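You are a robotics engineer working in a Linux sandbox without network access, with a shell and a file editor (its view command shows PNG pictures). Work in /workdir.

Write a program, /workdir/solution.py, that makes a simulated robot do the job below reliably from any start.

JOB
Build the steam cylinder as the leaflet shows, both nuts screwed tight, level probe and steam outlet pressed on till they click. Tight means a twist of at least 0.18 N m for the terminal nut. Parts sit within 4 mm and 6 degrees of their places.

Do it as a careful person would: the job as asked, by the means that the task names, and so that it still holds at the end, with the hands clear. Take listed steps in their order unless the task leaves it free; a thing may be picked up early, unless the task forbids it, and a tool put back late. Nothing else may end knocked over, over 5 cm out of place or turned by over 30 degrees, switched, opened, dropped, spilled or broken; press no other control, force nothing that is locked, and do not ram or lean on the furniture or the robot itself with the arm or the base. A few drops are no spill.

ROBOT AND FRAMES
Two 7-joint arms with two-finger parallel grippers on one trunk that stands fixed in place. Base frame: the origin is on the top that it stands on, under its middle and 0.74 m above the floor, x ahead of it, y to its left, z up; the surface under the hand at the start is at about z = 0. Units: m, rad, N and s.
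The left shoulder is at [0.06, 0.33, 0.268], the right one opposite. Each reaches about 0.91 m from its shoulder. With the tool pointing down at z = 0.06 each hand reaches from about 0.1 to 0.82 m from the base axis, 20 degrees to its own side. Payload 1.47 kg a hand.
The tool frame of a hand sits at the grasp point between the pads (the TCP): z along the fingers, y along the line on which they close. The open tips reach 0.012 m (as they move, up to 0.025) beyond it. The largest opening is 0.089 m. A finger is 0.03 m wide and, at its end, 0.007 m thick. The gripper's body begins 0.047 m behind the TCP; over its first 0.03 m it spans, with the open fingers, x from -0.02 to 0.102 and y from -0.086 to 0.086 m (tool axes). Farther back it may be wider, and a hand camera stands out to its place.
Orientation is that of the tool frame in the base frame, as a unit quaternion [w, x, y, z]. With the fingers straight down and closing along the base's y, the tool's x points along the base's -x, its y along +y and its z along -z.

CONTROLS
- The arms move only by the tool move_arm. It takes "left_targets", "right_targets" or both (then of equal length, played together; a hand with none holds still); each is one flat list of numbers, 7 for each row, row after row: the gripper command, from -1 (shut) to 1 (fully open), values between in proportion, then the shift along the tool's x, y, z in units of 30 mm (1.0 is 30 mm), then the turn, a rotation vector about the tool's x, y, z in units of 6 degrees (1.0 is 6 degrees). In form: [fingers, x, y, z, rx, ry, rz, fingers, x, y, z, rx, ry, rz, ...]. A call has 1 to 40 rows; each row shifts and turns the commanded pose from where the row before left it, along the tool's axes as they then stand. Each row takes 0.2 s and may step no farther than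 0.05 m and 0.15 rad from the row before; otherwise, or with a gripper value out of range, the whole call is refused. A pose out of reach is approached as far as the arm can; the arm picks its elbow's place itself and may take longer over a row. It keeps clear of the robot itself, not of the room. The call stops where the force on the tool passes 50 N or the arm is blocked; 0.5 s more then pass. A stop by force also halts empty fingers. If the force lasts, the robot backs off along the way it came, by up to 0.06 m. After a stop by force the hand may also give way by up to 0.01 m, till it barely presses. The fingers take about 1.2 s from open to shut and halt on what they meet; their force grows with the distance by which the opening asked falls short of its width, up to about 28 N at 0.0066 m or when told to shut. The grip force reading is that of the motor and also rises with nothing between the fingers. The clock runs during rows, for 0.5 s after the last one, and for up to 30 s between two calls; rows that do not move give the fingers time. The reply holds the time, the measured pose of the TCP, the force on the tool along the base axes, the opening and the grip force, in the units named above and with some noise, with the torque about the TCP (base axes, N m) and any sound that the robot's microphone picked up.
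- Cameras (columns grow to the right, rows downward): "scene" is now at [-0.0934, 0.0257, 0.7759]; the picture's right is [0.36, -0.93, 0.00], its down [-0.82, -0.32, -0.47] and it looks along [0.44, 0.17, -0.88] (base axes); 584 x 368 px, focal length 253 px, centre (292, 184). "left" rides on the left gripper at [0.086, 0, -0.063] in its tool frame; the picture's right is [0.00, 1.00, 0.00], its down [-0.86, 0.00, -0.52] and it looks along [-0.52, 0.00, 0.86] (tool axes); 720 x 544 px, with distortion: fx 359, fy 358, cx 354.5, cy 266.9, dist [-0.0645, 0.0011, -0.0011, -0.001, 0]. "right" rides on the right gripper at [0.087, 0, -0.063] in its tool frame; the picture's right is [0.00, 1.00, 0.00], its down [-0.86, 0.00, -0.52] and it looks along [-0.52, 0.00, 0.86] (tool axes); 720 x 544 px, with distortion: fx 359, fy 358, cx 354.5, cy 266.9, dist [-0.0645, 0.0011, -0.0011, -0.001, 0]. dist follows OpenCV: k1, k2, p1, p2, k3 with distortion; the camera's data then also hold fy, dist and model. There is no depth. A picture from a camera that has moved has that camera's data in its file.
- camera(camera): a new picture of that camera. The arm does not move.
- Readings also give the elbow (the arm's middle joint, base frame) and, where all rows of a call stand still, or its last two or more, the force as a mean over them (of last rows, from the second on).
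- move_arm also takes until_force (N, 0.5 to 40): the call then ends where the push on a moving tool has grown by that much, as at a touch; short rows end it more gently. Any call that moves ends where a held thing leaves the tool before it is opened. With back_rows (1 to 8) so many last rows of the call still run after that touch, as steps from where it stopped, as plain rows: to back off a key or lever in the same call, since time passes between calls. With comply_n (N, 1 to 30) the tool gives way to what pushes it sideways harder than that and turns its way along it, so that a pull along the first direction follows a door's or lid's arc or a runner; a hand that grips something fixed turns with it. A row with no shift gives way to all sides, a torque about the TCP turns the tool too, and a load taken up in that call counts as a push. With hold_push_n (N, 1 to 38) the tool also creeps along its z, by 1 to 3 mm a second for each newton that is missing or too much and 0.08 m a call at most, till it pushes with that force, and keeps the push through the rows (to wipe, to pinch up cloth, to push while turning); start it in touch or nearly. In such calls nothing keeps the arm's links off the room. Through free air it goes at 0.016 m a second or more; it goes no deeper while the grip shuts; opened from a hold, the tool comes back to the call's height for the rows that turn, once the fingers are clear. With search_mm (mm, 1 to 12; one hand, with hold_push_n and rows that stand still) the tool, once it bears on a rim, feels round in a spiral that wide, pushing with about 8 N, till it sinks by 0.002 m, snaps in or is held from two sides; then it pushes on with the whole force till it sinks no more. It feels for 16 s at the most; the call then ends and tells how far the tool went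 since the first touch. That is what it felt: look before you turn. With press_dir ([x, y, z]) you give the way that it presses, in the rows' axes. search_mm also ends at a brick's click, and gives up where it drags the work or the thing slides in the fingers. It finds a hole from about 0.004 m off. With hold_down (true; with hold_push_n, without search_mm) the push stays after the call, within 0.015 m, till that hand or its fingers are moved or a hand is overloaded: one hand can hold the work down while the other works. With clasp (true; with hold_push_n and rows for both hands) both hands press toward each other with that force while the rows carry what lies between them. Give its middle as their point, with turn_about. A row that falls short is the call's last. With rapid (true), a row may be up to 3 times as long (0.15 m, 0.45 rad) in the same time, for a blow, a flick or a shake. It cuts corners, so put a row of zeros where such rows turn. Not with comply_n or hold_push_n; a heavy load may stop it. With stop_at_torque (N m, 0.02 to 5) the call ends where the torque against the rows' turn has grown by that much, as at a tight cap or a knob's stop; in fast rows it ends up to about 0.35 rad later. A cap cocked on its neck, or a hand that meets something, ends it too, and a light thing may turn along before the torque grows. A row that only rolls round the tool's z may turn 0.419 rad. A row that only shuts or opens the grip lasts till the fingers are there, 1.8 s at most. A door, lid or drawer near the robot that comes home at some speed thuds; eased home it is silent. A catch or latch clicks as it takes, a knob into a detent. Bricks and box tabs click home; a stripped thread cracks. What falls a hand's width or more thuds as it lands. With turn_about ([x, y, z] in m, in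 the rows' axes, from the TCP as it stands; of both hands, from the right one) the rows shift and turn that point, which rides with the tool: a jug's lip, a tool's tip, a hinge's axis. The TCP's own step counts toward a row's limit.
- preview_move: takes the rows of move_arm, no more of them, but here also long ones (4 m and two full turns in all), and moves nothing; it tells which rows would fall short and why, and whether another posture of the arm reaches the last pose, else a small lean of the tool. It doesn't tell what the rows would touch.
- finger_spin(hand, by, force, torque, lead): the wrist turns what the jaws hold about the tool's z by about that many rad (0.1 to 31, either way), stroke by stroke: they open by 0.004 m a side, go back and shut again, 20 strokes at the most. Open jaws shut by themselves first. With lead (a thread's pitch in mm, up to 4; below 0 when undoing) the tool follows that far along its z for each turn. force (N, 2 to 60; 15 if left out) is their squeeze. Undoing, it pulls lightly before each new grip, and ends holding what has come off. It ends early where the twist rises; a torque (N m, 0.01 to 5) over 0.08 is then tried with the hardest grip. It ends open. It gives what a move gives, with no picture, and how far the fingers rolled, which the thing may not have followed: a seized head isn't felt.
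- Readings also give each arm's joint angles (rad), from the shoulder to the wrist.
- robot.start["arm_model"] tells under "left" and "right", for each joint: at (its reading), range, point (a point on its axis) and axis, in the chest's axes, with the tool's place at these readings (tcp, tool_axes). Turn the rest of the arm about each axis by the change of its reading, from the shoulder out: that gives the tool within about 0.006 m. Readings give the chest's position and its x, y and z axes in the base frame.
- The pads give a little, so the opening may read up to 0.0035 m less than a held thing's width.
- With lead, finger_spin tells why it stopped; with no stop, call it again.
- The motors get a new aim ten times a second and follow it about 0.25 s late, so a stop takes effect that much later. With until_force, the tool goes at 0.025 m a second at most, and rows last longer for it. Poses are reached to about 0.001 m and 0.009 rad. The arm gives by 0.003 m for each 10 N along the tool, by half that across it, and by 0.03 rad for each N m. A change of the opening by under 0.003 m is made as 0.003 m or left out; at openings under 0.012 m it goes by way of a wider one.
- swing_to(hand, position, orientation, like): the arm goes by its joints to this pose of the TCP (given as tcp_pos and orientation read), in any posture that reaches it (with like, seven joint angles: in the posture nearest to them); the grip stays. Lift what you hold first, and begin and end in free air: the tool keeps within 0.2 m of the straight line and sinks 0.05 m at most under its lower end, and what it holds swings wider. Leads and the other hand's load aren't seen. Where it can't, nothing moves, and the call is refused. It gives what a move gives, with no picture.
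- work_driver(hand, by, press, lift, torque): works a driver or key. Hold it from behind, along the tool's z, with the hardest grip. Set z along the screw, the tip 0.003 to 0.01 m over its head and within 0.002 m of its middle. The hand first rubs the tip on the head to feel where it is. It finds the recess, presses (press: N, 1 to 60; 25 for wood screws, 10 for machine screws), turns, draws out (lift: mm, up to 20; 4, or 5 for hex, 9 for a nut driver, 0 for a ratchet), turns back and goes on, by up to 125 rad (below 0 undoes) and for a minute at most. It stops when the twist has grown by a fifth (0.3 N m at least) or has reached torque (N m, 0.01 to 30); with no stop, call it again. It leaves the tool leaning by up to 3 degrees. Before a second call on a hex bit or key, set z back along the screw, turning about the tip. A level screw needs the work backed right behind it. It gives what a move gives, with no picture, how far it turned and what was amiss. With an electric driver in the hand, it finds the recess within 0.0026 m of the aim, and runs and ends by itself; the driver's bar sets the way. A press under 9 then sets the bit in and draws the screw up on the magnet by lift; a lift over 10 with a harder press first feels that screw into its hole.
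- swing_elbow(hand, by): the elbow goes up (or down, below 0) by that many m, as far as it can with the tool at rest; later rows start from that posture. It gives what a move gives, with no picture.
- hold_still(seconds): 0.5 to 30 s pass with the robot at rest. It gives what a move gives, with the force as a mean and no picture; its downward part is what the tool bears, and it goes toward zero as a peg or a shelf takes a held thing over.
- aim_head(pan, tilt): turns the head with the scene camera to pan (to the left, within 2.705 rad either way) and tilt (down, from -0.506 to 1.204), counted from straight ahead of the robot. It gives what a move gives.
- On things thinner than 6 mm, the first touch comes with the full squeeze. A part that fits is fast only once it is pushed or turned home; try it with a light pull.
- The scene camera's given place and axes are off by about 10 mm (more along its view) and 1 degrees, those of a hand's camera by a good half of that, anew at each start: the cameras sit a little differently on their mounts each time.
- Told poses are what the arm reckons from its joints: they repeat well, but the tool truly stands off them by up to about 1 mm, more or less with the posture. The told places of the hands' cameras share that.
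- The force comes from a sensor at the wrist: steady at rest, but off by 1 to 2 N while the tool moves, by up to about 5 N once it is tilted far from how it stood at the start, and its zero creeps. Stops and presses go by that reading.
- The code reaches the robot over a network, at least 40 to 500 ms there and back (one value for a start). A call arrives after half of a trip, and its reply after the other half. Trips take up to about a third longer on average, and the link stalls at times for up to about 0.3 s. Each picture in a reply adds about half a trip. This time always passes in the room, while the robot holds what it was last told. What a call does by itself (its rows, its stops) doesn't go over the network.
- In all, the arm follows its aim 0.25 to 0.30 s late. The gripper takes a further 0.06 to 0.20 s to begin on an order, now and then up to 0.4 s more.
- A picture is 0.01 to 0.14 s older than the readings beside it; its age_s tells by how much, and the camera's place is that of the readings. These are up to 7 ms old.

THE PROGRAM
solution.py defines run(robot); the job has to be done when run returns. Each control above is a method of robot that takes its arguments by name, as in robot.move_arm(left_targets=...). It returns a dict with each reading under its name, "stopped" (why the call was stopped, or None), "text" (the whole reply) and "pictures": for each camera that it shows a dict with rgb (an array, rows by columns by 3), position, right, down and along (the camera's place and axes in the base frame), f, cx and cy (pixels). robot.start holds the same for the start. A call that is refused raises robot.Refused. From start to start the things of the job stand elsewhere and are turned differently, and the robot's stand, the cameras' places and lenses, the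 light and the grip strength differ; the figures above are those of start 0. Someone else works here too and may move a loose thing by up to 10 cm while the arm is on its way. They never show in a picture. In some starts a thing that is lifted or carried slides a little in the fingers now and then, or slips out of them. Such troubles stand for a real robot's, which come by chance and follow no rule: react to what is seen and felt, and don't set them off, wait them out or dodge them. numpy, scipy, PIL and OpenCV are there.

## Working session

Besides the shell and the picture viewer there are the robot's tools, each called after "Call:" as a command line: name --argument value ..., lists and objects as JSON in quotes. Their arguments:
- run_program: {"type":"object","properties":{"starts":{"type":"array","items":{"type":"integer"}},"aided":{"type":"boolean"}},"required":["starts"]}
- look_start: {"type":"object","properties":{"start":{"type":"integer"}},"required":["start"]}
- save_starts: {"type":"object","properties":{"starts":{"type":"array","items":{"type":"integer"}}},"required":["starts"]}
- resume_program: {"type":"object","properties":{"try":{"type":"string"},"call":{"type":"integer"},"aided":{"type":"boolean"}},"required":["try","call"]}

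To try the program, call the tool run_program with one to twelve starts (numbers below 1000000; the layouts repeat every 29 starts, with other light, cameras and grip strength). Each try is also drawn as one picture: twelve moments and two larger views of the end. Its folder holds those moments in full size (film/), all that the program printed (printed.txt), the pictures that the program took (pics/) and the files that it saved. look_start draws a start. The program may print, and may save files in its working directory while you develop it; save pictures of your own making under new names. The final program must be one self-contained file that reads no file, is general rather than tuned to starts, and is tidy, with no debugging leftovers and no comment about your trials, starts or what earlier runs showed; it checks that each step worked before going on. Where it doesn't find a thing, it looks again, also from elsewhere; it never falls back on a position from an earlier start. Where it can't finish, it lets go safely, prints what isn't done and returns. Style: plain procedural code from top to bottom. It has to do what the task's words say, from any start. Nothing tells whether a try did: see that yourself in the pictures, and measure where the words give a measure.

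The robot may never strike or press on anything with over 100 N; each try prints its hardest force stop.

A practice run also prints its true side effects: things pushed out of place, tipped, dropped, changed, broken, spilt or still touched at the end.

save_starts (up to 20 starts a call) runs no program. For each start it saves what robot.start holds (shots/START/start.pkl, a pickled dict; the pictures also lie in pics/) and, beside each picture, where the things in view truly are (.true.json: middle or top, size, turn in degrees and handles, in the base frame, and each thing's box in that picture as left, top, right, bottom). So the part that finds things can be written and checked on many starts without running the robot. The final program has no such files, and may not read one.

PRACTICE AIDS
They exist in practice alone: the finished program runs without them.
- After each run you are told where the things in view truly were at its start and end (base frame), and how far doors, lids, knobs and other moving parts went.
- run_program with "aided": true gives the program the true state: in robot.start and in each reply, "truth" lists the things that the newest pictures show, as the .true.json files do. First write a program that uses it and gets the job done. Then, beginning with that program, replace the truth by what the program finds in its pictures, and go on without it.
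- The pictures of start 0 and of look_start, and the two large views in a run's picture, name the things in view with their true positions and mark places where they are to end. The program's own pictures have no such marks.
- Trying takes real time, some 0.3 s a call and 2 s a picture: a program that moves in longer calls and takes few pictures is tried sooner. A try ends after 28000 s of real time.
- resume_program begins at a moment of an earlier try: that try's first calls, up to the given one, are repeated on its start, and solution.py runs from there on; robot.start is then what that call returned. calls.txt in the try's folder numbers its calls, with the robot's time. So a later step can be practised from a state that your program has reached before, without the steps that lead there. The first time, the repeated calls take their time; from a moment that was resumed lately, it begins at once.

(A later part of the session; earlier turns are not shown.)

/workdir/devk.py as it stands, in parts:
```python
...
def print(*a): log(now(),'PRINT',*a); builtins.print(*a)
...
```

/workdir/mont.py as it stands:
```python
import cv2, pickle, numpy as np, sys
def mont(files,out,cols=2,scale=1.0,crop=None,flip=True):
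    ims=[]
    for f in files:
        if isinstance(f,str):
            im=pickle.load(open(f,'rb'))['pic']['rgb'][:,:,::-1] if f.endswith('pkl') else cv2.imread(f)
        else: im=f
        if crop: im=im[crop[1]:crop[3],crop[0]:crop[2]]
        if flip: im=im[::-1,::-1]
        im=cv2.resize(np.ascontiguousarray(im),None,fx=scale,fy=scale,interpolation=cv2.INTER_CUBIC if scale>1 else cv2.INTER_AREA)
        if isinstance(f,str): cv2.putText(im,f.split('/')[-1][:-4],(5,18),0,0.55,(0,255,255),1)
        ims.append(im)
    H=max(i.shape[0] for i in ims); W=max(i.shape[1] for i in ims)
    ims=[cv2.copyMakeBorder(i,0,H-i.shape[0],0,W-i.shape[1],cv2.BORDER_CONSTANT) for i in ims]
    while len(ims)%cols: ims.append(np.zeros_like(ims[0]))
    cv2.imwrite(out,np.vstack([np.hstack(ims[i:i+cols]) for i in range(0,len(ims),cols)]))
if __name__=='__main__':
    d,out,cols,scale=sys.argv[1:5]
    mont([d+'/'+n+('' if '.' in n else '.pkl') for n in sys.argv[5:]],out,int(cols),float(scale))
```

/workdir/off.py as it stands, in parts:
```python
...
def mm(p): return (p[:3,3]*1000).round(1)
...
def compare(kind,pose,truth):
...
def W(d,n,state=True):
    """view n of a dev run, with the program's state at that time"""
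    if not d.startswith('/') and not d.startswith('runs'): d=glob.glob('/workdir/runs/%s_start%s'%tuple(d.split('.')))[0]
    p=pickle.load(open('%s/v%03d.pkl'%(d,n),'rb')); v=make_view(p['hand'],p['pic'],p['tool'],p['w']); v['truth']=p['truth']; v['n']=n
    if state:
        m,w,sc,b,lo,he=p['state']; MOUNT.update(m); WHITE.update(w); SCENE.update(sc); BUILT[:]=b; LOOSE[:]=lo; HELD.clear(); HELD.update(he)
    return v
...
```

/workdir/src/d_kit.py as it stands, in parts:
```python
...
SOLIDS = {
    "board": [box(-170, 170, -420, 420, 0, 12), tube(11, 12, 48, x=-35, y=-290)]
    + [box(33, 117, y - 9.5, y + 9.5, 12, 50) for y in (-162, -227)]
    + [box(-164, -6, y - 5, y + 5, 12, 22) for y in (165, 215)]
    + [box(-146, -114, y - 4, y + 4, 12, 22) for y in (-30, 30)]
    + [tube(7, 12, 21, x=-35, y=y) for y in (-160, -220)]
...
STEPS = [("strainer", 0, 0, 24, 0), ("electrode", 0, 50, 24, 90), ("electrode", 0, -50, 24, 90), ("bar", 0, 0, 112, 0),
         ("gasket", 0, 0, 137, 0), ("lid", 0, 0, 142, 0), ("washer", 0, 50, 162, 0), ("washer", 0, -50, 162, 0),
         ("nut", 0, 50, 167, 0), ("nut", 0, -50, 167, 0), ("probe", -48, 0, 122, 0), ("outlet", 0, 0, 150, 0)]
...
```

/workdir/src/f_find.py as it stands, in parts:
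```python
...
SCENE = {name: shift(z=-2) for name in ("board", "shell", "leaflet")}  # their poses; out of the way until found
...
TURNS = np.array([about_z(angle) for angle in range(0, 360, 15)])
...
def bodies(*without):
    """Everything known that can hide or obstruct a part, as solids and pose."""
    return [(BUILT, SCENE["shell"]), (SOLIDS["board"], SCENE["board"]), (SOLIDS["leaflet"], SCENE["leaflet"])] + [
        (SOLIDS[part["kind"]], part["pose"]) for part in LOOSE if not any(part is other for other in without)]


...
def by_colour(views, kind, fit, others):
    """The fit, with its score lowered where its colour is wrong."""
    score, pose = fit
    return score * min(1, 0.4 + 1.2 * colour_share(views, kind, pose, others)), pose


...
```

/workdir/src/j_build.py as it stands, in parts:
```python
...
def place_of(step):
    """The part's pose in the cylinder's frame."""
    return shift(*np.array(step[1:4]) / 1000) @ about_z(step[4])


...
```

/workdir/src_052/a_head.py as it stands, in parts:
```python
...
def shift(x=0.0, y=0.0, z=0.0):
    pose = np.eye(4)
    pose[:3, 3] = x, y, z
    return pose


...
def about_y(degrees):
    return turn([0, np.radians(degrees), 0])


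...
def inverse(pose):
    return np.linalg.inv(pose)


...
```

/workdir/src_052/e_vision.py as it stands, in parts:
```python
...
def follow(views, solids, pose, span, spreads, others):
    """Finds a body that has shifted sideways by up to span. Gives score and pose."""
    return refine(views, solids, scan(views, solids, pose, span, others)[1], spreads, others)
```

```bash
cd /workdir; cat src/h_move.py src/i_handle.py
```

```text
# ---------------------------------------------------------------- getting about

PARKING = {"left": hand_pose((0.3, 0.55, 0.33), 180), "right": hand_pose((0.3, -0.52, 0.33), 180)}
HELD = {}  # the grasp by which a hand holds a part


def riding(hand):
    """Points of the hand and of what it holds, in the tool's frame."""
    return load_points(HELD[hand]) if hand in HELD else hand_shape(0.018)["points"]


def has_hold(hand, grasp):
    return abs(reading(hand, "gripper_width") - grasp["width"]) < 0.0035


def check_hold(hand):
    if hand in HELD and not has_hold(hand, HELD[hand]):
        raise Trouble("the %s has slipped" % HELD[hand]["kind"])


def creep(hand, goal, force=8, step=0.005):
    """Moves slowly and stops at a touch. True if the way was free."""
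    stopped = move(hand, goal, step, until_force=force)["stopped"]
    check_hold(hand)
    return not stopped


def glide(hand, goal, force=8):
    """Moves slowly along a way that should be free."""
    if not creep(hand, goal, force):
        raise Trouble("the %s hand met something on its way" % hand)


def whole_room():
    """The obstacles for brisk moves. They include the room over the cylinder, where a part may just have been set."""
    return obstacles() + [shape([tube(62, 133, 1000 * OVER_STUDS)], SCENE["shell"])]


def is_free(hand, pose, room, margin):
    """Whether the hand, with its load or at any opening, stays margin away from the room and twice that above it."""
    pose = shift(z=-2 * margin) @ pose
    if hand not in HELD:
        return is_clear(hand_shape(FULL_OPENING, 0), pose, room, margin)
    return (is_clear(hand_shape(HELD[hand]["width"]), pose, room, margin)
            and is_clear(part_shape(HELD[hand]["kind"]), pose @ HELD[hand]["grip"], room, margin))


def hover_over(hand, tool):
    """The lowest pose straight above this one from which the way up is free."""
    room, hover = whole_room(), raised(tool, riding(hand), TRAVEL_LEVEL)
    for height in np.arange(0, hover[2, 3] - tool[2, 3], 0.015)[::-1]:
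        if not is_free(hand, shift(z=height) @ tool, room, 0.012):
            break
        hover = shift(z=height) @ tool
    return hover


def is_at(hand, goal):
    return is_near(AIM[hand], goal, 0.0005, 0.1)


def go_straight(hand, goal):
    """Moves briskly to goal if the straight way is free and in reach. True if the hand is there."""
    if not is_at(hand, goal):
        room, way = whole_room(), poses_between(AIM[hand], goal, 0.02)[1:-1]
        if not (all(is_free(hand, pose, room, 0.006) for pose in way) and reachable(hand, goal)):
            return False
        move(hand, goal)
        check_hold(hand)
    return True


def keeps_posture(hand, goal):
    """Whether all joints turn smoothly on the straight way to goal."""
    joints = [reading(hand, "joint angles")] + [posture(hand, pose) for pose in poses_between(AIM[hand], goal, 0.03)]
    return all(angles is not None for angles in joints) and abs(np.diff(joints, axis=0)).max() < 0.5


def travel(hand, goal):
    """Swings to goal; where that is refused, by way of a pose halfway there. True if the hand is there."""
    half = shift(*(goal - AIM[hand])[:3, 3] / 2)
    stops = [raised(pose, riding(hand), TRAVEL_LEVEL) for pose in (inverse(half) @ goal, half @ AIM[hand])]
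    arrived = swing(hand, goal) or any(swing(hand, stop) and swing(hand, goal) for stop in stops)
    check_hold(hand)
    return arrived


def rise(hand):
    """Rises slowly while things are near; a part that catches on its way up gets a second pull."""
    hover = hover_over(hand, AIM[hand])
    if not (is_at(hand, hover) or creep(hand, hover, 15)):
        glide(hand, hover, 15)


def lift_clear(hand):
    """Rises until the hand and its load are above everything on the board."""
    rise(hand)
    if not any(go_straight(hand, top) for top in tops(hand, AIM[hand], riding(hand))):
        raise Trouble("the %s hand cannot rise" % hand)


def park(hand):
    if not is_at(hand, PARKING[hand]):
        lift_clear(hand)
        if not travel(hand, PARKING[hand]):
            raise Trouble("the %s hand cannot get out of the way" % hand)


def approach(hand, goal, opening):
    """Brings the hand to goal from above, with this opening. False if the arm cannot get there."""
    park(other_hand(hand))
    rise(hand)
    hover, near = hover_over(hand, goal), np.linalg.norm((AIM[hand] - goal)[:2, 3]) < 0.09
    if not (near and keeps_posture(hand, hover) and go_straight(hand, hover)):
        lift_clear(hand)
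        if not any(travel(hand, top) and go_straight(hand, hover) for top in islice(tops(hand, goal, riding(hand)), 3)):
            return False
    if opening != OPENING[hand]:
        jaws(hand, opening)
    if not is_at(hand, goal):
        if not reachable(hand, goal):
            return False
        glide(hand, goal)
    return True


# ---------------------------------------------------------------- looking round

CAMERA = (0.086, 0, -0.063)  # in the tool's frame
OVERVIEW_LINES = {"left": (0.26, 0.12), "right": (-0.22, -0.04)}
OVERVIEWS = ((0.36, 0, -20), (0.28, 180, -10), (0.4, 90, -10))  # x, yaw and lean of the hand, one for each round
SEARCH_ORDER = ("electrode", "strainer", "lid", "gasket", "bar", "outlet", "probe", "washer", "nut")


def views_from(hand, tools):
    return [look(hand) for tool in tools if approach(hand, tool, FULL_OPENING)]


def overview(hand, x, yaw, lean):
    return views_from(hand, [hand_pose((x, y, 0.31), yaw, lean) for y in OVERVIEW_LINES[hand]])


def views_round_shell(hand):
    place = SCENE["shell"][:3, 3]
    yaws = outward_heading(hand, place) + np.array([45, 135, 225, 315])
    return views_from(hand, [hand_pose((*place[:2], 0.28), yaw) for yaw in yaws])


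def get_bearings():
    """Finds the shell, the board and the leaflet, and measures how both cameras sit. Gives the views of the board."""
    BUILT[:] = [dict(solid) for solid in SOLIDS["shell"]]
    for viewpoint in OVERVIEWS:
        views = []
        for hand in HANDS:
            far_views = overview(hand, *viewpoint)
            MOUNT[hand] = np.eye(4)
            if not views:
                _, SCENE["shell"] = find_shell(far_views)
            round_views = views_round_shell(hand)
            if len(round_views) < 3 or calibrate(hand, round_views, far_views) < SURE:
                break
            views += far_views
        else:
            if find_leaflet(views):
                return views
    raise Trouble("the cylinder shell or its leaflet was not found")


def close_views(point, without=None):
    """Two views of the point from near by and from different sides, as far as the arms allow."""
    room, opened, crown, views = obstacles(without), hand_shape(FULL_OPENING), point + 0.006 * UP, []
    options = [(hand, hand_pose(point, yaw, lean) @ shift(z=-distance), distance)
               for hand, yaw, lean, distance in product(HANDS, range(0, 360, 45), (0, -20), (0.12, 0.2, 0.28))]
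    for hand, tool, _ in sorted(options, key=lambda option: strain(*option[:2]) + 15 * option[2]):
        if views and (hand != views[0]["hand"] or tool[:3, 1] @ views[0]["tool"][:3, 1] > 0.2
                      or np.linalg.norm(apply(tool - views[0]["tool"], CAMERA)[:2]) < 0.08):
            continue
        hidden = any(hidden_by(solid, apply(inverse(pose), [crown]), apply(inverse(pose) @ tool, CAMERA))[0]
                     for solids, pose in bodies(without) + [(SURROUNDINGS, SCENE["board"])] for solid in solids)
        if (not hidden and is_clear(opened, shift(z=-0.02) @ tool, room, 0.012)
                and in_reach(hand, tool, opened["points"], room)):
            views += views_from(hand, [tool])
            if len(views) == 2:
                break
    return views


def inspect(part):
    """Looks closely at a part and notes how it lies. False if it is not there."""
    point, points = middle(**part), apply(part["pose"], part_shape(part["kind"])["points"])
    views = close_views(point, part) or close_views(points[np.argmax(points[:, 2])], part)
    score, pose = identify(views, part["kind"], point, 0.014, part)
    if score > PLAUSIBLE:
        if part["kind"] in FLAT and tilt(pose) > 90:
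            pose = turned_over(part["kind"], pose)
        gap = support_gap(part["kind"], pose)
        part["pose"] = shift(z=-gap) @ pose if abs(gap) < 0.003 and not hangs(part["kind"], pose) else pose
    return score > PLAUSIBLE


def is_new(part):
    """Whether the part lies neither where a known one does nor on the seat of its twin."""
    known = [middle(other["kind"], other["pose"]) for other in LOOSE]
    known += [apply(SCENE["shell"], np.array(step[1:4]) / 1000)
              for step in STEPS if step[0] == part["kind"] and step[2]]
    return all(np.linalg.norm((place - middle(part["kind"], part["pose"]))[:2]) > 0.014 for place in known)


def note_parts(views, kind, count, urgent):
    """Notes up to count parts of this kind; it looks closely at those that are doubtful or urgent."""
    for score, pose in leads(views, kind, count):
        part = {"kind": kind, "pose": pose}
        if is_new(part) and ((score > SURE and not urgent) or inspect(part)) and is_new(part):
            LOOSE.append(part)
            count -= 1
            if not count:
                break


def take_stock(kinds, views=None):
    """Finds where these parts lie, looking again from elsewhere, and into the shell, for any that is missing."""
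    LOOSE.clear()
    for attempt, viewpoint in enumerate(OVERVIEWS):
        if attempt or not views:
            views = [view for hand in HANDS for view in overview(hand, *viewpoint)]
        if attempt:
            views += views_round_shell(HANDS[attempt % 2])
        for kind in SEARCH_ORDER:
            if missing := kinds.count(kind) - sum(part["kind"] == kind for part in LOOSE):
                note_parts(views, kind, missing, kind == kinds[0])
        if len(LOOSE) == len(kinds):
            break


def review_cylinder(views, others):
    """Measures anew where the cylinder stands."""
    _, SCENE["shell"] = refine(views, BUILT, SCENE["shell"], (1, 1, 0.5, 0.01, 0.01, 0.5), others, SCENE["shell"])


def review_pins(views, others):
    """Measures anew how the pins in the cylinder lean."""
    for pin in BUILT:
        if pin["name"] in PINS and not pin.get("held"):
            rest = [([solid for solid in BUILT if solid is not pin], SCENE["shell"])]
            score, pose = follow(views, [pin], SCENE["shell"], 0.006, (1, 1, 0.01, 0.01, 0.01, 0.01), others + rest)
            if score > PLAUSIBLE:
                pin["centre"] = apply(inverse(SCENE["shell"]) @ pose, pin["centre"])


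# ---------------------------------------------------------------- handling a part

def come_down_on(part, grasp):
    """Brings the open fingers round the part, after a last look. False if the arm cannot get there."""
    hand, kind = grasp["hand"], part["kind"]
    near = grasp["tool"] @ shift(z=-0.045) if hangs(**part) else shift(z=0.045) @ grasp["tool"]
    if not approach(hand, near, grasp["opening"]) or not reachable(hand, grasp["tool"]):
        FAILED.append((hand, grasp["tool"]))
        return False
    spreads = (1.5, 1.5, 0.01, 0.01, 0.01, 0.01)
    score, pose = follow([look(hand)], SOLIDS[kind], part["pose"], 0.005, spreads, bodies(part))
    if score < 0.6 * PLAUSIBLE:
        raise Trouble("the %s is no longer where it was" % kind)
    grasp["tool"] = pose @ inverse(part["pose"]) @ grasp["tool"]
    creep(hand, shift(z=-0.0007) @ grasp["tool"], 4, 0.004)
    if AIM[hand][2, 3] > grasp["tool"][2, 3] + 0.003:
        FAILED.append((hand, grasp["tool"]))
        raise Trouble("the fingers met something on their way to the %s" % kind)
    return True


def pick(part, grasp):
    """Takes the part. False if the arm cannot get there."""
    hand = grasp["hand"]
    if not come_down_on(part, grasp):
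        return False
    jaws(hand, 0)
    if not has_hold(hand, grasp):
        jaws(hand, grasp["opening"])
        FAILED.append((hand, grasp["tool"]))
        raise Trouble("the fingers missed the %s" % part["kind"])
    across, _, along = apply(inverse(tool_pose(hand)), grasp["tool"][:3, 3])
    HELD[hand] = dict(grasp, planned=grasp["grip"], grip=shift(across, 0, along) @ grasp["grip"])
    LOOSE[:] = [other for other in LOOSE if other is not part]
    if is_hooked(part):  # up off the stud, then out from under the rim
        creep(hand, shift(z=0.025) @ AIM[hand])
        creep(hand, shift(*0.025 * unit((part["pose"] - SCENE["shell"])[:2, 3])) @ AIM[hand])
    return True


def pick_by_plan(part, options):
    """Takes the part by the first of these plans that works out. Gives the hand and the goal."""
    return next(((grasp["hand"], goal) for grasp, goal in islice(options, 15) if pick(part, grasp)), (None, None))


def measure_twist(view, grip):
    """By how many degrees an electrode has turned about its stud in the fingers."""
    asides = nudge(np.outer(np.linspace(-0.0015, 0.0015, 11), np.r_[view["tool"][:3, 1], 0, 0, 0]))

    def match(angle):
        pose = view["tool"] @ grip @ about_z(angle)
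        points, normals = outline(view, [PLATE_TOP], pose, [(SOLIDS["electrode"][:2], pose)])
        matches = agreement(view, "sharp", project(view, points, asides @ pose), normals)
        return matches.sum(axis=1).max() / (len(points) + 5)

    return max(range(-25, 26), key=lambda angle: match(angle) - 0.01 * abs(angle))


def measure_grip(view, grasp):
    """How the part sits in the fingers; it may have slid down. An electrode, seen edge on, shows only its twist."""
    if grasp["kind"] == "electrode":
        upright = tilt(view["tool"] @ grasp["grip"]) < 45
        return grasp["grip"] @ about_z(measure_twist(view, grasp["grip"]) if upright else 0)
    solids, others = SOLIDS[grasp["kind"]], bodies()
    pad = view["tool"] @ grasp["pad"]
    level_pad = pad @ about_y(lean_of(pad))
    fits = []
    for slide in np.arange(0, 0.016, 0.003):
        guess = shift(z=-slide) @ view["tool"] @ grasp["planned"]
        _, pose = scan([view], solids, guess, 0.0015, others, level_pad[:3, 1:3].T)
        score, pose = refine([view], solids, pose, (0.002, 0.4, 1, 0.3, 0.002, 1.5), others, level_pad)
        fits.append((score - 4 * slide, pose))
    score, pose = best(fits)
    return inverse(view["tool"]) @ pose if score > PLAUSIBLE else grasp["planned"]


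def present(hand, goal, height):
    """Brings the held part this high above the goal. Gives the view from there and the tool's pose at the goal."""
    grasp = HELD[hand]
    for tool in islice(placements(dict(grasp, grip=grasp["planned"]), goal, obstacles()), 8):
        if approach(hand, shift(z=height) @ tool, 0) and reachable(hand, tool):
            view = look(hand)
            grasp["grip"] = measure_grip(view, grasp)
            return view, tool @ grasp["planned"] @ inverse(grasp["grip"])
        FAILED.append((hand, tool))
    raise Trouble("the %s cannot be brought to its place in this grip" % grasp["kind"])


def release(hand):
    jaws(hand, HELD.pop(hand)["width"] + 0.007)
    if abs(AIM[hand][2, 1]) > 0.5:  # one finger lies under the part
        glide(hand, AIM[hand] @ shift(z=-0.02))
    rise(hand)


def lay_down(hand, spot):
    """Lays the held part on the board. Gives it as a loose part."""
    _, tool = present(hand, spot, 0.03)
    glide(hand, shift(z=0.015) @ tool)
    fingers_free = raised(shift(z=-0.002) @ tool, hand_shape(HELD[hand]["width"])["points"], BOARD_TOP + GROUND_GAP)
    creep(hand, fingers_free, 3, 0.002)
    part = {"kind": HELD[hand]["kind"], "pose": spot["pose"]}
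    LOOSE.insert(0, part)
    release(hand)
    return part


def make_room(part, seat):
    """Lays aside a part that is in the way of gripping this one. True if the way is then free."""
    for other in sorted(LOOSE, key=lambda other: np.linalg.norm(middle(**other) - middle(**part)))[1:3]:
        if any(plans(part, seat, obstacles(part, other))) and inspect(other):
            kind, room = other["kind"], obstacles(other)
            spots = [spot for part_tilt in STAGES.get(kind, (0,)) for spot in free_spots(kind, part_tilt, room)
                     if np.linalg.norm(middle(kind, spot["pose"]) - middle(**part)) > 0.14]
            hand, spot = pick_by_plan(other, transfers(kind, other["pose"], spots, room, (ROOMY, TIGHT)))
            if hand:
                lay_down(hand, spot)
                break
    return any(plans(part, seat, obstacles(part)))


def draw_out(part):
    """Draws a part that cannot be gripped into the open, with a light press on its top. True if it did."""
    kind = part["kind"]
    if kind in ("gasket", "lid", "electrode") or (kind == "strainer" and tilt(part["pose"]) < 45):
        return False
    for hand, start, end, pose in islice(drags(part), 4):
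        if approach(hand, start @ SLANT, 0) and reachable(hand, start) and reachable(hand, end):
            glide(hand, start @ shift(z=-0.01), 5)
            if not creep(hand, start @ shift(z=0.008), 2, 0.002):
                down = (AIM[hand][:3, :3].T @ -UP).tolist()
                move(hand, shift(*(end - start)[:3, 3]) @ AIM[hand], 0.004, hold_push_n=3, press_dir=down)
                part["pose"] = pose
            move(hand, AIM[hand] @ SLANT, 0.005)
            return True
    return False


def let_go():
    """Puts back whatever is still between the fingers, and lifts the hands clear."""
    for hand, grasp in list(HELD.items()):
        with suppress(Trouble):
            grasp["width"], tool = jaws(hand, 0), grasp["tool"] @ grasp["planned"] @ inverse(grasp["grip"])
            if grasp["width"] > 0.002 and approach(hand, shift(z=0.06) @ tool, 0):
                creep(hand, shift(z=-0.002) @ tool, 4, 0.003)
        release(hand)
    for hand in HANDS:
        lift_clear(hand)
```

```bash
cd /workdir; cat src/j_build.py; cat t117.py; cat t122.py; cat t120.py
```

```text
# ---------------------------------------------------------------- the steps of the leaflet

MOST_SETBACKS = 8  # in one step


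def place_of(step):
    """The part's pose in the cylinder's frame."""
    return shift(*np.array(step[1:4]) / 1000) @ about_z(step[4])


def seat_of(step):
    """The goal at which the part is let go."""
    lean = {"electrode": 42, "probe": 36, "outlet": 36}.get(step[0], 8)
    return goal_at(step[0], SCENE["shell"] @ shift(z=LET_GO.get(step[0], 0)) @ place_of(step), -lean, lean)


def gates(step):
    """Where the part's bottom has to be when it meets each of its guides, in the base frame."""
    reach = 0.06 if step[0] in ("bar", "lid") else 0.01
    for name in GUIDES[step[0]]:
        guides = [solid for solid in BUILT if solid["name"] == name
                  and np.linalg.norm((solid["centre"] - place_of(step)[:3, 3])[:2]) < reach]
        yield apply(SCENE["shell"], [*np.mean([solid["centre"][:2] for solid in guides], axis=0), top_of(guides[0])])


def sink(hand, gate, level):
    """Lowers the tool from a gate's level to this one, feeling its way where the part catches. True if it gets in."""
    def gets_below(height):
        creep(hand, shift(z=min(0, level - 0.002 - AIM[hand][2, 3])) @ AIM[hand], 7, 0.003)
        return tool_pose(hand)[2, 3] < height

    start, inside = AIM[hand], max(gate - 0.0075, level + 0.003)
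    if HELD[hand]["kind"] == "gasket":  # it is let go just over the rim, which a finger may touch first
        return gets_below(level + 0.007)
    if HELD[hand]["kind"] != "electrode":
        if gets_below(level + 0.0025):
            return True
        move(hand, AIM[hand], hold_push_n=8, search_mm=4, press_dir=(AIM[hand][:3, :3].T @ -UP).tolist())
        return gets_below(inside)
    # An electrode would turn in the fingers if it were dragged, so it is lifted between tries.
    for x, y in ((0, 0.002), (0, -0.002), (0.002, 0), (-0.002, 0), (0, 0)):
        if gets_below(inside):
            return True
        move(hand, shift(z=start[2, 3] - AIM[hand][2, 3]) @ AIM[hand], 0.005)
        move(hand, shift(x, y) @ start)
    return False


def thread_in(hand, gate_tools, seated_tool):
    """Lowers the held part past each of its guides in turn. True if it reaches its seat."""
    creep(hand, shift(z=0.005) @ gate_tools[0], 4)
    settle(hand, gate_tools[0], HELD[hand]["grip"][:3, 3])
    for above, below in zip(gate_tools, gate_tools[1:]):
        if not (sink(hand, above[2, 3], below[2, 3] + 0.006)
                and creep(hand, shift(*(below - above)[:2, 3]) @ AIM[hand], 10)):
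            return False
    return sink(hand, gate_tools[-1][2, 3], seated_tool[2, 3])


def insert(hand, step):
    """Lowers the held part into its seat and lets it go."""
    for _ in range(3):
        seat, before = seat_of(step), SCENE["shell"]
        view, tool = present(hand, seat, next(gates(step))[2] - seat["pose"][2, 3] + HOVER.get(step[0], 0.022))
        grip = HELD[hand]["grip"]
        review_cylinder([view], [(SOLIDS[step[0]], view["tool"] @ grip)])
        tool = SCENE["shell"] @ inverse(before) @ tool
        if thread_in(hand, [shift(*(gate - (tool @ grip)[:3, 3])) @ tool for gate in gates(step)], tool):
            release(hand)
            return
        glide(hand, shift(z=view["tool"][2, 3] - AIM[hand][2, 3]) @ AIM[hand], 15)
    raise Trouble("the %s does not go into its place" % step[0])


def find_seated(step):
    """Looks for the step's part in its place, home or not. Gives its pose, or None."""
    kind, home = step[0], SCENE["shell"] @ place_of(step)
    views, others = close_views(np.r_[home[:2, 3], 0.19]), bodies()
    if not views:
        return None
    fits = [follow(views, SOLIDS[kind], shift(z=height) @ home, 0.005, (1.5, 1.5, 1.5, 2, 2, 2), others)
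            for height in np.arange(0, LET_GO.get(kind, 0) + 0.002, 0.003)]
    score, pose = which_way_up(views, kind, best(by_colour(views, kind, fit, others) for fit in fits), others)
    others = [(SOLIDS[kind], pose)] if score > SURE else []
    review_cylinder(views, others)
    review_pins(views, others)
    return pose if score > SURE else None


def is_home(step, pose):
    """Whether no point of the part stands much above its place."""
    points = part_shape(step[0])["points"]
    return pose is not None and (apply(pose, points) - apply(place_of(step), points))[:, 2].max() < 0.0045


def is_started(step, pose):
    """Whether a nut stands the right way up on its stud, or a push fit on its boss."""
    return pose is not None and step[0] in ("nut", "probe", "outlet") and tilt(pose) < 90


def note_built(step, pose):
    """Adds the part to the cylinder. Its pins stand where they were measured, until the lid holds them."""
    for pin in BUILT:
        if step[0] == "lid" and pin["name"] in PINS:
            pin.update(centre=np.r_[np.round(pin["centre"][:2] / 0.05) * 0.05, pin["centre"][2]], held=True)
    for solid in SOLIDS[step[0]]:
        built = dict(placed(solid, place_of(step)), edges=solid["round"])
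        if solid["name"] in PINS:
            built["centre"][:2] = apply(inverse(SCENE["shell"]) @ pose, solid["centre"])[:2]
        BUILT.append(built)


def tighten(pose):
    """Runs the nut down its stud until it takes the torque."""
    nut, room = {"kind": "nut", "pose": shift(*pose[:3, 3])}, obstacles()
    grip_point = pose[:3, 3] + (finger_reach(NUT_WIDTH) + 0.001) * UP
    options = [(hand, hand_pose(grip_point, outward_heading(hand, pose[:3, 3]) + roll - 180))
               for hand in HANDS for roll in (75, 105)]
    for hand, tool in sorted(options, key=lambda option: strain(*option)):
        grasp = {"hand": hand, "tool": tool, "opening": NUT_WIDTH + 0.014}
        if in_reach(hand, tool, riding(hand), room) and come_down_on(nut, grasp):
            break
    else:
        FAILED.clear()
        raise Trouble("no hand can turn the nut")
    start, turned = AIM[hand], 0
    for _ in range(5):
        reply = call("finger_spin", hand=hand, by=15, force=15, torque=TIGHT_TORQUE, lead=1000 * PITCH)
        AIM[hand], OPENING[hand] = tool_pose(hand), reading(hand, "gripper_width")
        turned += reply["fingers rolled"]
        if reply["stopped"]:
            break
        move(hand, shift(z=-min(turned * PITCH / (2 * np.pi), LET_GO["nut"])) @ start)
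    jaws(hand, grasp["opening"])
    lift_clear(hand)
    if "torque" not in (reply["stopped"] or ""):
        raise Trouble("the nut did not get tight")


def press_home(kind, pose):
    """Presses on the part's top with the shut fingers until it clicks."""
    room, top = obstacles(), apply(pose, UP * max(map(top_of, SOLIDS[kind])))
    options = [(hand, hand_pose(top + finger_reach(0) * UP, yaw)) for hand in HANDS for yaw in range(0, 360, 45)]
    for hand, tool in sorted(options, key=lambda option: strain(*option)):
        if in_reach(hand, tool, riding(hand), room) and approach(hand, shift(z=0.03) @ tool, 0):
            break
    else:
        raise Trouble("no hand can press the %s" % kind)
    glide(hand, shift(z=0.008) @ tool)
    settle(hand, tool)
    free, force = np.array(reading(hand, "wrist_force")), np.zeros(3)
    creep(hand, shift(z=-0.04) @ AIM[hand], 4, 0.002)
    for _ in range(40):
        stopped = move(hand, shift(*(0.00015 * force[:2]), -0.0025) @ AIM[hand], stop_at_torque=5)["stopped"]
        force = reading(hand, "wrist_force") - free
        if CLICKS or stopped or force[2] > 46:
            break
    move(hand, shift(z=0.02) @ tool_pose(hand), 0.005)
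    lift_clear(hand)
    if not CLICKS:
        raise Trouble("the %s did not click" % kind)


def in_cylinder(part):
    return np.linalg.norm((part["pose"] - SCENE["shell"])[:2, 3]) < 0.08


def bring_to_seat(step):
    """Takes a part of the step's kind to its seat, laying it down on the way where it needs another grip."""
    kind = step[0]
    part = min((part for part in LOOSE if part["kind"] == kind),
               key=lambda part: (not in_cylinder(part), tilt(part["pose"])), default=None)
    for _ in range(6):
        if part is None or not (in_cylinder(part) or inspect(part)):
            raise Trouble("the %s was not found" % kind)
        seat = seat_of(step)
        hand, goal = pick_by_plan(part, plans(part, seat, obstacles(part)))
        if goal is seat:
            insert(hand, step)
            return
        if hand:
            part = lay_down(hand, goal)
        elif not (make_room(part, seat) or draw_out(part)):
            break
    FAILED.clear()
    raise Trouble("no way was found to grip the %s" % kind)


def do_step(index, after_trouble):
    """Does one step of the leaflet. After trouble, it first finds out how things now stand."""
    step, kind, pose = STEPS[index], STEPS[index][0], None
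    if after_trouble:
        let_go()
        pose = find_seated(step)
        take_stock([later[0] for later in STEPS[index + (pose is not None):]])
        if pose is not None and not (is_home(step, pose) or is_started(step, pose)):
            LOOSE.append({"kind": kind, "pose": pose})
            pose = None
    if pose is None:
        CLICKS.clear()
        bring_to_seat(step)
        pose = find_seated(step)
    if is_started(step, pose) and kind == "nut":
        tighten(pose)
        pose = find_seated(step)
    elif is_started(step, pose) and not (CLICKS and is_home(step, pose)):
        CLICKS.clear()
        press_home(kind, pose)
        pose = find_seated(step)
    if not is_home(step, pose):
        raise Trouble("the %s does not sit in its place" % kind)
    note_built(step, pose)
    FAILED.clear()


def run(robot):
    connect(robot)
    done, setbacks, views = 0, 0, None
    while done < len(STEPS) and setbacks < MOST_SETBACKS:
        try:
            if views is None:
                views = get_bearings()
                take_stock([step[0] for step in STEPS], views)
            do_step(done, setbacks > 0)
            done, setbacks = done + 1, 0
        except Trouble as trouble:
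            setbacks += 1
            print("Setback:", trouble)
    with suppress(Trouble):
        let_go()
    for hand in HANDS:
        with suppress(Trouble):
            park(hand)
    undone = [step[0] for step in STEPS[done:]]
    print("Not done: " + ", ".join(undone) if undone else "The steam cylinder is built.")
exec(open('/workdir/off.py').read())
d='runs/053_start1094'
ims=[]
for ns in ((46,47),(58,59),(60,61)):
    vs=[W(d,n) for n in ns]; step=STEPS[4]; kind='gasket'; home=SCENE['shell']@place_of(step); others=bodies()
    for h in np.arange(0,.0135,.003):
        s,p=by_colour(vs,kind,follow(vs,SOLIDS[kind],shift(z=h)@home,.005,(1.5,1.5,1.5,2,2,2),others),others)
        print(ns,h,'%.2f'%s,compare(kind,p,vs[0]['truth'])[0])
    ims+=[label(overlay(v,[(SOLIDS[kind],p)],others,size=480),v['n']) for v in vs]
ims+=[label(cv2.resize(W(d,57)['lens']['rgb'][:,:,::-1].copy(),(480,363)),57)]
mont(ims,'v1.png',3,flip=False)
exec(open('/workdir/t120.py').read().replace("__name__=='__main__'","0"))
for c in CASES:
    part=case(*c); t=time.time()
    print(c,[(round(heading(w)),d) for w,d in ways_out(part)],round(time.time()-t))
    for hand,start,end,pose in islice(drags(part),4):
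        print('   ',hand,'tilt %.0f lean %.0f yaw %.0f'%(180-tilt(start),lean_of(start),heading(start[:3,1])-90),mm(start),mm(end),mm(pose),round(time.time()-t))
exec(open('/workdir/rp.py').read())
def case(d,n,kind,c):
    W('053.'+d,n); part=min((p for p in LOOSE if p['kind']==kind),key=lambda p:np.linalg.norm(middle(**p)[:2]-c)); return part
CASES=(('1093',110,'washer',(.345,.146)),('1091',146,'washer',(.358,.081)),('1089',99,'washer',(.54,.18)),('1088',199,'probe',(.41,-.008)))
if __name__=='__main__':
  for c in CASES:
    part=case(*c); kind,pose=part['kind'],part['pose']; room=obstacles(part); t=time.time()
    ways=ways_out(kind,pose,room); print(c,mm(pose),[(round(heading(w)),d) for w,d in ways],round(time.time()-t))
    shut=hand_shape(0); crown=np.r_[middle(kind, pose)[:2], apply(pose, part_shape(kind)["points"])[:, 2].max()]
    out=heading(crown-SCENE['shell'][:3,3])
    for yaw in range(0,360,30):
        row=[]
        for lean in (-45,-30,-15,0,15,30,45,60):
            side=1 if lean>=0 else -1
            tool=hand_pose(crown,out+yaw,lean)@shift(-.015*side*(lean!=0),0,-finger_reach(0))
            bad=[i for i,o in enumerate(room) if not is_clear(shut,shift(z=-.002)@tool,[o],TIGHT)]
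            row.append('%-7s'%(','.join(map(str,bad)) or 'OK'+''.join(h[0] for h in HANDS if in_reach(h,tool,shut['points'],room))))
        print('  ',yaw,' '.join(row))
```

```bash
cd /workdir; cat off.py; cat rp.py; cat loader.py; cat mkres.sh; cat devres.py; time python3 t117.py
```

```text
# offline harness
import pickle,glob,time,sys,os
for f in sorted(glob.glob('/workdir/src/*.py')): exec(compile(open(f).read(),f,'exec'))
np.set_printoptions(suppress=True,precision=2,linewidth=170)
def V(d,n):
    p=pickle.load(open('%s/%s.pkl'%(d,n),'rb')); v=make_view(p.get('hand','right'),p['pic'],p['tool'],p['w']); v['truth']=p['truth']; v['name']=n; return v
def T(d,name): return [t for t in pickle.load(open(d+'/all.pkl','rb')) if name in t['name']]
def mm(p): return (p[:3,3]*1000).round(1)
def overlay(v,bodies,others=[],scale=3,pad=15,crop=True,size=None):
    P=[project(v,outline(v,s,pose,others)[0],pose) for s,pose in bodies]; P=np.vstack(P)
    im=v['lens']['rgb'][:,:,::-1]; x0=y0=0
    if crop and len(P):
        x0,y0=np.maximum(P.min(0)-pad,0).astype(int); x1,y1=(P.max(0)+pad).astype(int); im=im[y0:y1,x0:x1]
    if size: scale=size/max(im.shape[:2])
    im=cv2.resize(im,None,fx=scale,fy=scale,interpolation=cv2.INTER_CUBIC)
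    im=(255*(im/255.)**.75).astype(np.uint8)
    for u in P-[x0,y0]: cv2.circle(im,tuple(int(round(((k+.5)*scale-.5)*16)) for k in u),16,(255,0,255),-1,cv2.LINE_AA,4)
    return im
from mont import mont
DS=sorted(glob.glob('/workdir/runs/017_*'))
def fitdims(build,par,free,data,reaches=(3,2,2),sig=1.5):
    """data: list of [views,pose,spreads,others,(mount)]; per-item pose is refitted together with the dimensions"""
    par=dict(par); par0=dict(par)
    def pts(p,sp,eye):
        out=[edges_of(s,sp,eye) for s in build(p) if s['edges']]; return np.vstack([o[0] for o in out]),np.vstack([o[1] for o in out])
    for reach in reaches:
        A=np.eye(len(free))/sig**2*4; b=np.array([(par0[k]-par[k]) for k in free])/sig**2*4; scs=[]
        for it in data:
            views,pose,spreads,others,mount=it; MOUNT.update(mount); solids=build(par)
            sc,pose=refine(views,solids,pose,spreads,others); it[1]=pose; scs.append(sc)
            sp6=np.r_[np.array(spreads[:3])/1000,np.radians(spreads[3:])]; fr=shift(*apply(pose,solids[0]['centre']))
            J=[];g=[];w=[]
            for v in views:
                cam=camera_pose(v); eye=apply(inverse(pose),cam[:3,3]); sp=4*np.linalg.norm(eye-solids[0]['centre'])/359
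                P,D=pts(par,sp,eye); ok=in_sight(v,apply(pose,P),[(solids,pose)]+others); tc=inverse(cam)@pose
                u=project(v,apply(tc,P)); al=unit(project(v,apply(tc,P+1e-4*D))-u); n=np.c_[-al[:,1],al[:,0]]
                cols=[]
                for k in free:
                    for e in (1e-4,-1e-4):
                        Q=pts({**par,k:par[k]+e},sp,eye)[0]
                        if Q.shape==P.shape: break
                    cols.append(((project(v,apply(tc,Q))-u)*n).sum(1)/e)
                for way in np.eye(6): cols.append(((project(v,apply(inverse(cam)@fr@nudge(.01*way*sp6)@inverse(fr)@pose,P))-u)*n).sum(1)/.01)
                gap,tr=nearest_edges(v,u[ok],n[ok],reach); J.append(np.array(cols).T[ok]); g.append(gap); w.append(tr/(1+(gap/(.5*reach))**2))
            J=np.vstack(J);g=np.concatenate(g);w=np.concatenate(w); H=(J.T*w)@J; r=(J.T*w)@g; k=len(free)
            Hi=np.linalg.inv(H[k:,k:]+np.eye(6)); A+=H[:k,:k]-H[:k,k:]@Hi@H[k:,:k]; b+=r[:k]-H[:k,k:]@Hi@r[k:]
        d=np.linalg.solve(A,b)
        for k,x in zip(free,d): par[k]+=x
    print('score %.2f'%np.mean(scs),{k:(round(float(par[k]),2),round(float(s),2)) for k,s in zip(free,np.sqrt(np.diag(np.linalg.inv(A))))})
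    return par
def CAL(d): 
    c=pickle.load(open('cal.pkl','rb')); return {h:c[d,h] for h in HANDS}
HH={'strainer':108,'electrode':160,'bar':10,'gasket':5,'lid':24,'washer':5,'nut':14,'probe':56,'outlet':46}
def compare(kind,pose,truth):
    c=apply(pose,[0,0,HH[kind]/2000]); ts=[t for t in truth if kind in t['name']]
    if not ts: return '%s: no truth'%kind,0
    t=min(ts,key=lambda t:np.linalg.norm(c-t['centre'])); e=(c-t['centre'])*1000
    if t['tilt']>20 and t['tilt']<160: dy=wrapped(heading(pose[:3,2])-t['yaw']-90,180)
    elif kind in('lid','bar','electrode'): dy=wrapped(heading(pose[:3,0])-t['yaw']-(0 if kind=='electrode' else 90),360 if kind=='lid' else 180)
    else: dy=0
    bad=np.linalg.norm(e)>2.5 or abs(tilt(pose)-t['tilt'])>5 or abs(dy)>4
    return '%s e%s tilt %.0f/%d dyaw %.1f'%(kind,e.round(1).tolist(),tilt(pose),t['tilt'],dy),bad
ALLK=['lid','gasket','bar','strainer','electrode','electrode','outlet','probe','washer','washer','nut','nut']
def STATE(d):
    m,w,sc,lo=pickle.load(open('/workdir/st%s.pkl'%d[-2:],'rb')); MOUNT.update(m); WHITE.update(w); SCENE.update(sc); BUILT[:]=SOLIDS['shell']; LOOSE[:]=lo
def W(d,n,state=True):
    """view n of a dev run, with the program's state at that time"""
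    if not d.startswith('/') and not d.startswith('runs'): d=glob.glob('/workdir/runs/%s_start%s'%tuple(d.split('.')))[0]
    p=pickle.load(open('%s/v%03d.pkl'%(d,n),'rb')); v=make_view(p['hand'],p['pic'],p['tool'],p['w']); v['truth']=p['truth']; v['n']=n
    if state:
        m,w,sc,b,lo,he=p['state']; MOUNT.update(m); WHITE.update(w); SCENE.update(sc); BUILT[:]=b; LOOSE[:]=lo; HELD.clear(); HELD.update(he)
    return v
def label(im,t): cv2.putText(im,str(t),(3,14),0,.5,(0,255,255),1); return im
# replay of perception on the pictures of a run without logs
exec(open('/workdir/off.py').read())
import json
_s=pickle.load(open('/workdir/shots/0/start.pkl','rb'))
class _R: start=_s
connect(_R)
_REL={h:inverse(tool_pose(h))@make_view(h,_s['pictures'][h],None,0)['told'] for h in HANDS}
def PV(d,n,opening=FULL_OPENING):
    f=glob.glob('%s/pics/%03d_*.png'%(d,n))[0]; hand=f.split('_')[-1][:-4]
    p=json.load(open(f[:-4]+'.json')); p['rgb']=cv2.imread(f)[:,:,::-1].copy()
    v=make_view(hand,p,None,opening); v['tool']=v['told']@inverse(_REL[hand]); v['n']=n; return v
def bearings(d):
    ns=sorted(int(os.path.basename(f).split('_')[0]) for f in glob.glob(d+'/pics/*.png'))[3:15]
    vs=[PV(d,n) for n in ns]; BUILT[:]=[dict(s) for s in SOLIDS['shell']]
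    _,SCENE['shell']=find_shell(vs[:2])
    for k,h in enumerate(HANDS):
        MOUNT[h]=np.eye(4); print('cal',calibrate(h,vs[6*k+2:6*k+6],vs[6*k:6*k+2]),mm(MOUNT[h]))
    far=vs[:2]+vs[6:8]; find_leaflet(far); return far
import glob
SAVE=True
for f in sorted(glob.glob('/workdir/src/*.py'))+['/workdir/devk.py']: exec(compile(open(f).read(),f,'exec'))
# mkres.sh 039_start1065 02 4
sed "s#'/workdir/devk.py'#'/workdir/devk.py','/workdir/devres.py'#; s#SAVE=True#SAVE=True; STATEFILE='/workdir/runs/$1/state$2.pkl'; LAST=$3#" loader.py > solution.py
# practice only: goes on from a saved step of an earlier try
def run(robot):
    connect(robot)
    m,w,sc,b,lo,aim,op=pickle.load(open(STATEFILE,'rb')); MOUNT.update(m); WHITE.update(w); SCENE.update(sc); BUILT[:]=b; LOOSE[:]=lo
    done,setbacks=int(STATEFILE[-6:-4]),1
    try:
        while done<LAST and setbacks<4:
            try: do_step(done,setbacks>0); done,setbacks=done+1,0
            except Trouble as t: setbacks+=1; print('Setback:',t)
        let_go()
    except Exception: log(traceback.format_exc())
    print('done',done)
(46, 47) 0.0 0.79 gasket e[0.5, -0.4, -0.9] tilt 6/6 dyaw 0.0
(46, 47) 0.003 0.78 gasket e[0.5, -0.4, -0.9] tilt 6/6 dyaw 0.0
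(46, 47) 0.006 0.48 gasket e[0.4, -0.5, -0.6] tilt 3/6 dyaw 0.0
(46, 47) 0.009000000000000001 0.53 gasket e[0.3, -0.5, 1.1] tilt 4/6 dyaw 0.0
(46, 47) 0.012 0.47 gasket e[0.1, -0.6, 4.7] tilt 2/6 dyaw 0.0
(58, 59) 0.0 0.52 gasket e[-0.1, -1.1, -9.0] tilt 2/7 dyaw 0.0
(58, 59) 0.003 0.52 gasket e[-0.1, -1.0, -5.8] tilt 0/7 dyaw 0.0
(58, 59) 0.006 0.53 gasket e[-0.1, -1.0, -2.8] tilt 3/7 dyaw 0.0
(58, 59) 0.009000000000000001 0.45 gasket e[0.1, -1.0, -0.7] tilt 1/7 dyaw 0.0
(58, 59) 0.012 0.69 gasket e[0.1, -1.0, -0.2] tilt 6/7 dyaw 0.0
(60, 61) 0.0 0.51 gasket e[0.1, -0.6, -8.5] tilt 3/7 dyaw 0.0
(60, 61) 0.003 0.19 gasket e[8.5, -1.8, -4.4] tilt 2/7 dyaw 0.0
(60, 61) 0.006 0.24 gasket e[8.4, -1.8, -1.0] tilt 2/7 dyaw 0.0
(60, 61) 0.009000000000000001 0.24 gasket e[8.4, -1.7, -0.8] tilt 2/7 dyaw 0.0
(60, 61) 0.012 0.25 gasket e[8.8, -1.9, 1.4] tilt 6/7 dyaw 0.0
real	0m1.894s
user	0m1.830s
sys	0m0.149s
```

```bash
cd /workdir; cat ed.py; cat > t123.py <<'EOF'
exec(open('/workdir/off.py').read())
d='runs/053_start1094'
for ns in ((46,47),(58,59),(60,61)):
    vs=[W(d,n) for n in ns]; step=STEPS[4]; kind='gasket'; home=SCENE['shell']@place_of(step); others=bodies()
    t=time.time()
    for T_ in TURNS[::4]:
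        st=shift(z=.008)@home@T_@about_y(6)@inverse(T_)
        s,p=by_colour(vs,kind,follow(vs,SOLIDS[kind],st,.009,(1.5,1.5,1.5,2,2,2),others),others)
        print(ns,'%.2f'%s,compare(kind,p,vs[0]['truth'])[0], mm(inverse(home)@p))
    print(time.time()-t)
EOF
python3 t123.py
```

```text
def sub(p,*pairs):
    p='/workdir/src/'+p if not p.startswith('/') else p
    s=open(p).read()
    for a,b in pairs:
        assert s.count(a)==1,(p,a,s.count(a))
        s=s.replace(a,b)
    open(p,'w').write(s)
def redef(p,name,new):
    """replaces a top level function"""
    import re
    p='/workdir/src/'+p; s=open(p).read()
    i=s.index('def %s('%name); m=re.search(r'\n\n\n(?=\S)',s[i:]); j=i+m.start() if m else len(s)
    s=s[:i]+new.strip('\n')+s[j:] if new.strip() else s[:i].rstrip('\n')+s[j:]
    open(p,'w').write(s.rstrip('\n')+'\n')
(46, 47) 0.44 gasket e[0.1, -0.6, 3.7] tilt 2/6 dyaw 0.0 [ 4.3  2.  12.3]
(46, 47) 0.35 gasket e[-0.0, -0.7, 1.3] tilt 4/6 dyaw 0.0 [4.2 1.8 9.9]
(46, 47) 0.47 gasket e[0.4, -0.5, -0.7] tilt 4/6 dyaw 0.0 [4.9 2.1 7.8]
(46, 47) 0.78 gasket e[0.5, -0.4, -0.8] tilt 6/6 dyaw 0.0 [5.1 2.3 7.8]
(46, 47) 0.79 gasket e[0.5, -0.4, -0.8] tilt 6/6 dyaw 0.0 [5.1 2.2 7.8]
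(46, 47) 0.45 gasket e[0.1, -0.5, 2.9] tilt 3/6 dyaw 0.0 [ 4.5  2.2 11.4]
0.23507142066955566
(58, 59) 0.75 gasket e[0.2, -1.0, -0.4] tilt 6/7 dyaw 0.0 [-6.6  0.6  8.1]
(58, 59) 0.74 gasket e[0.2, -1.0, -0.4] tilt 6/7 dyaw 0.0 [-6.6  0.6  8.1]
(58, 59) 0.22 gasket e[7.7, -0.5, -0.0] tilt 5/7 dyaw 0.0 [1.2 0.9 8.4]
(58, 59) 0.40 gasket e[0.3, -1.0, -1.9] tilt 3/7 dyaw 0.0 [-6.   0.5  6.6]
(58, 59) 0.47 gasket e[0.1, -0.9, -2.7] tilt 4/7 dyaw 0.0 [-6.5  0.8  5.7]
(58, 59) 0.75 gasket e[0.2, -1.0, -0.4] tilt 6/7 dyaw 0.0 [-6.6  0.6  8.1]
0.24979090690612793
(60, 61) 0.76 gasket e[0.2, -0.8, -0.6] tilt 7/7 dyaw 0.0 [-7.3  0.9  7.7]
(60, 61) 0.76 gasket e[0.2, -0.8, -0.6] tilt 7/7 dyaw 0.0 [-7.3  0.9  7.7]
(60, 61) 0.23 gasket e[8.0, 0.5, 0.2] tilt 5/7 dyaw 0.0 [0.7 2.  8.4]
(60, 61) 0.21 gasket e[8.3, -1.6, -3.9] tilt 3/7 dyaw 0.0 [1.2 0.1 4.3]
(60, 61) 0.45 gasket e[0.1, -0.6, -3.0] tilt 4/7 dyaw 0.0 [-7.2  1.2  5.2]
(60, 61) 0.76 gasket e[0.2, -0.8, -0.5] tilt 7/7 dyaw 0.0 [-7.3  0.9  7.7]
0.24031567573547363
```

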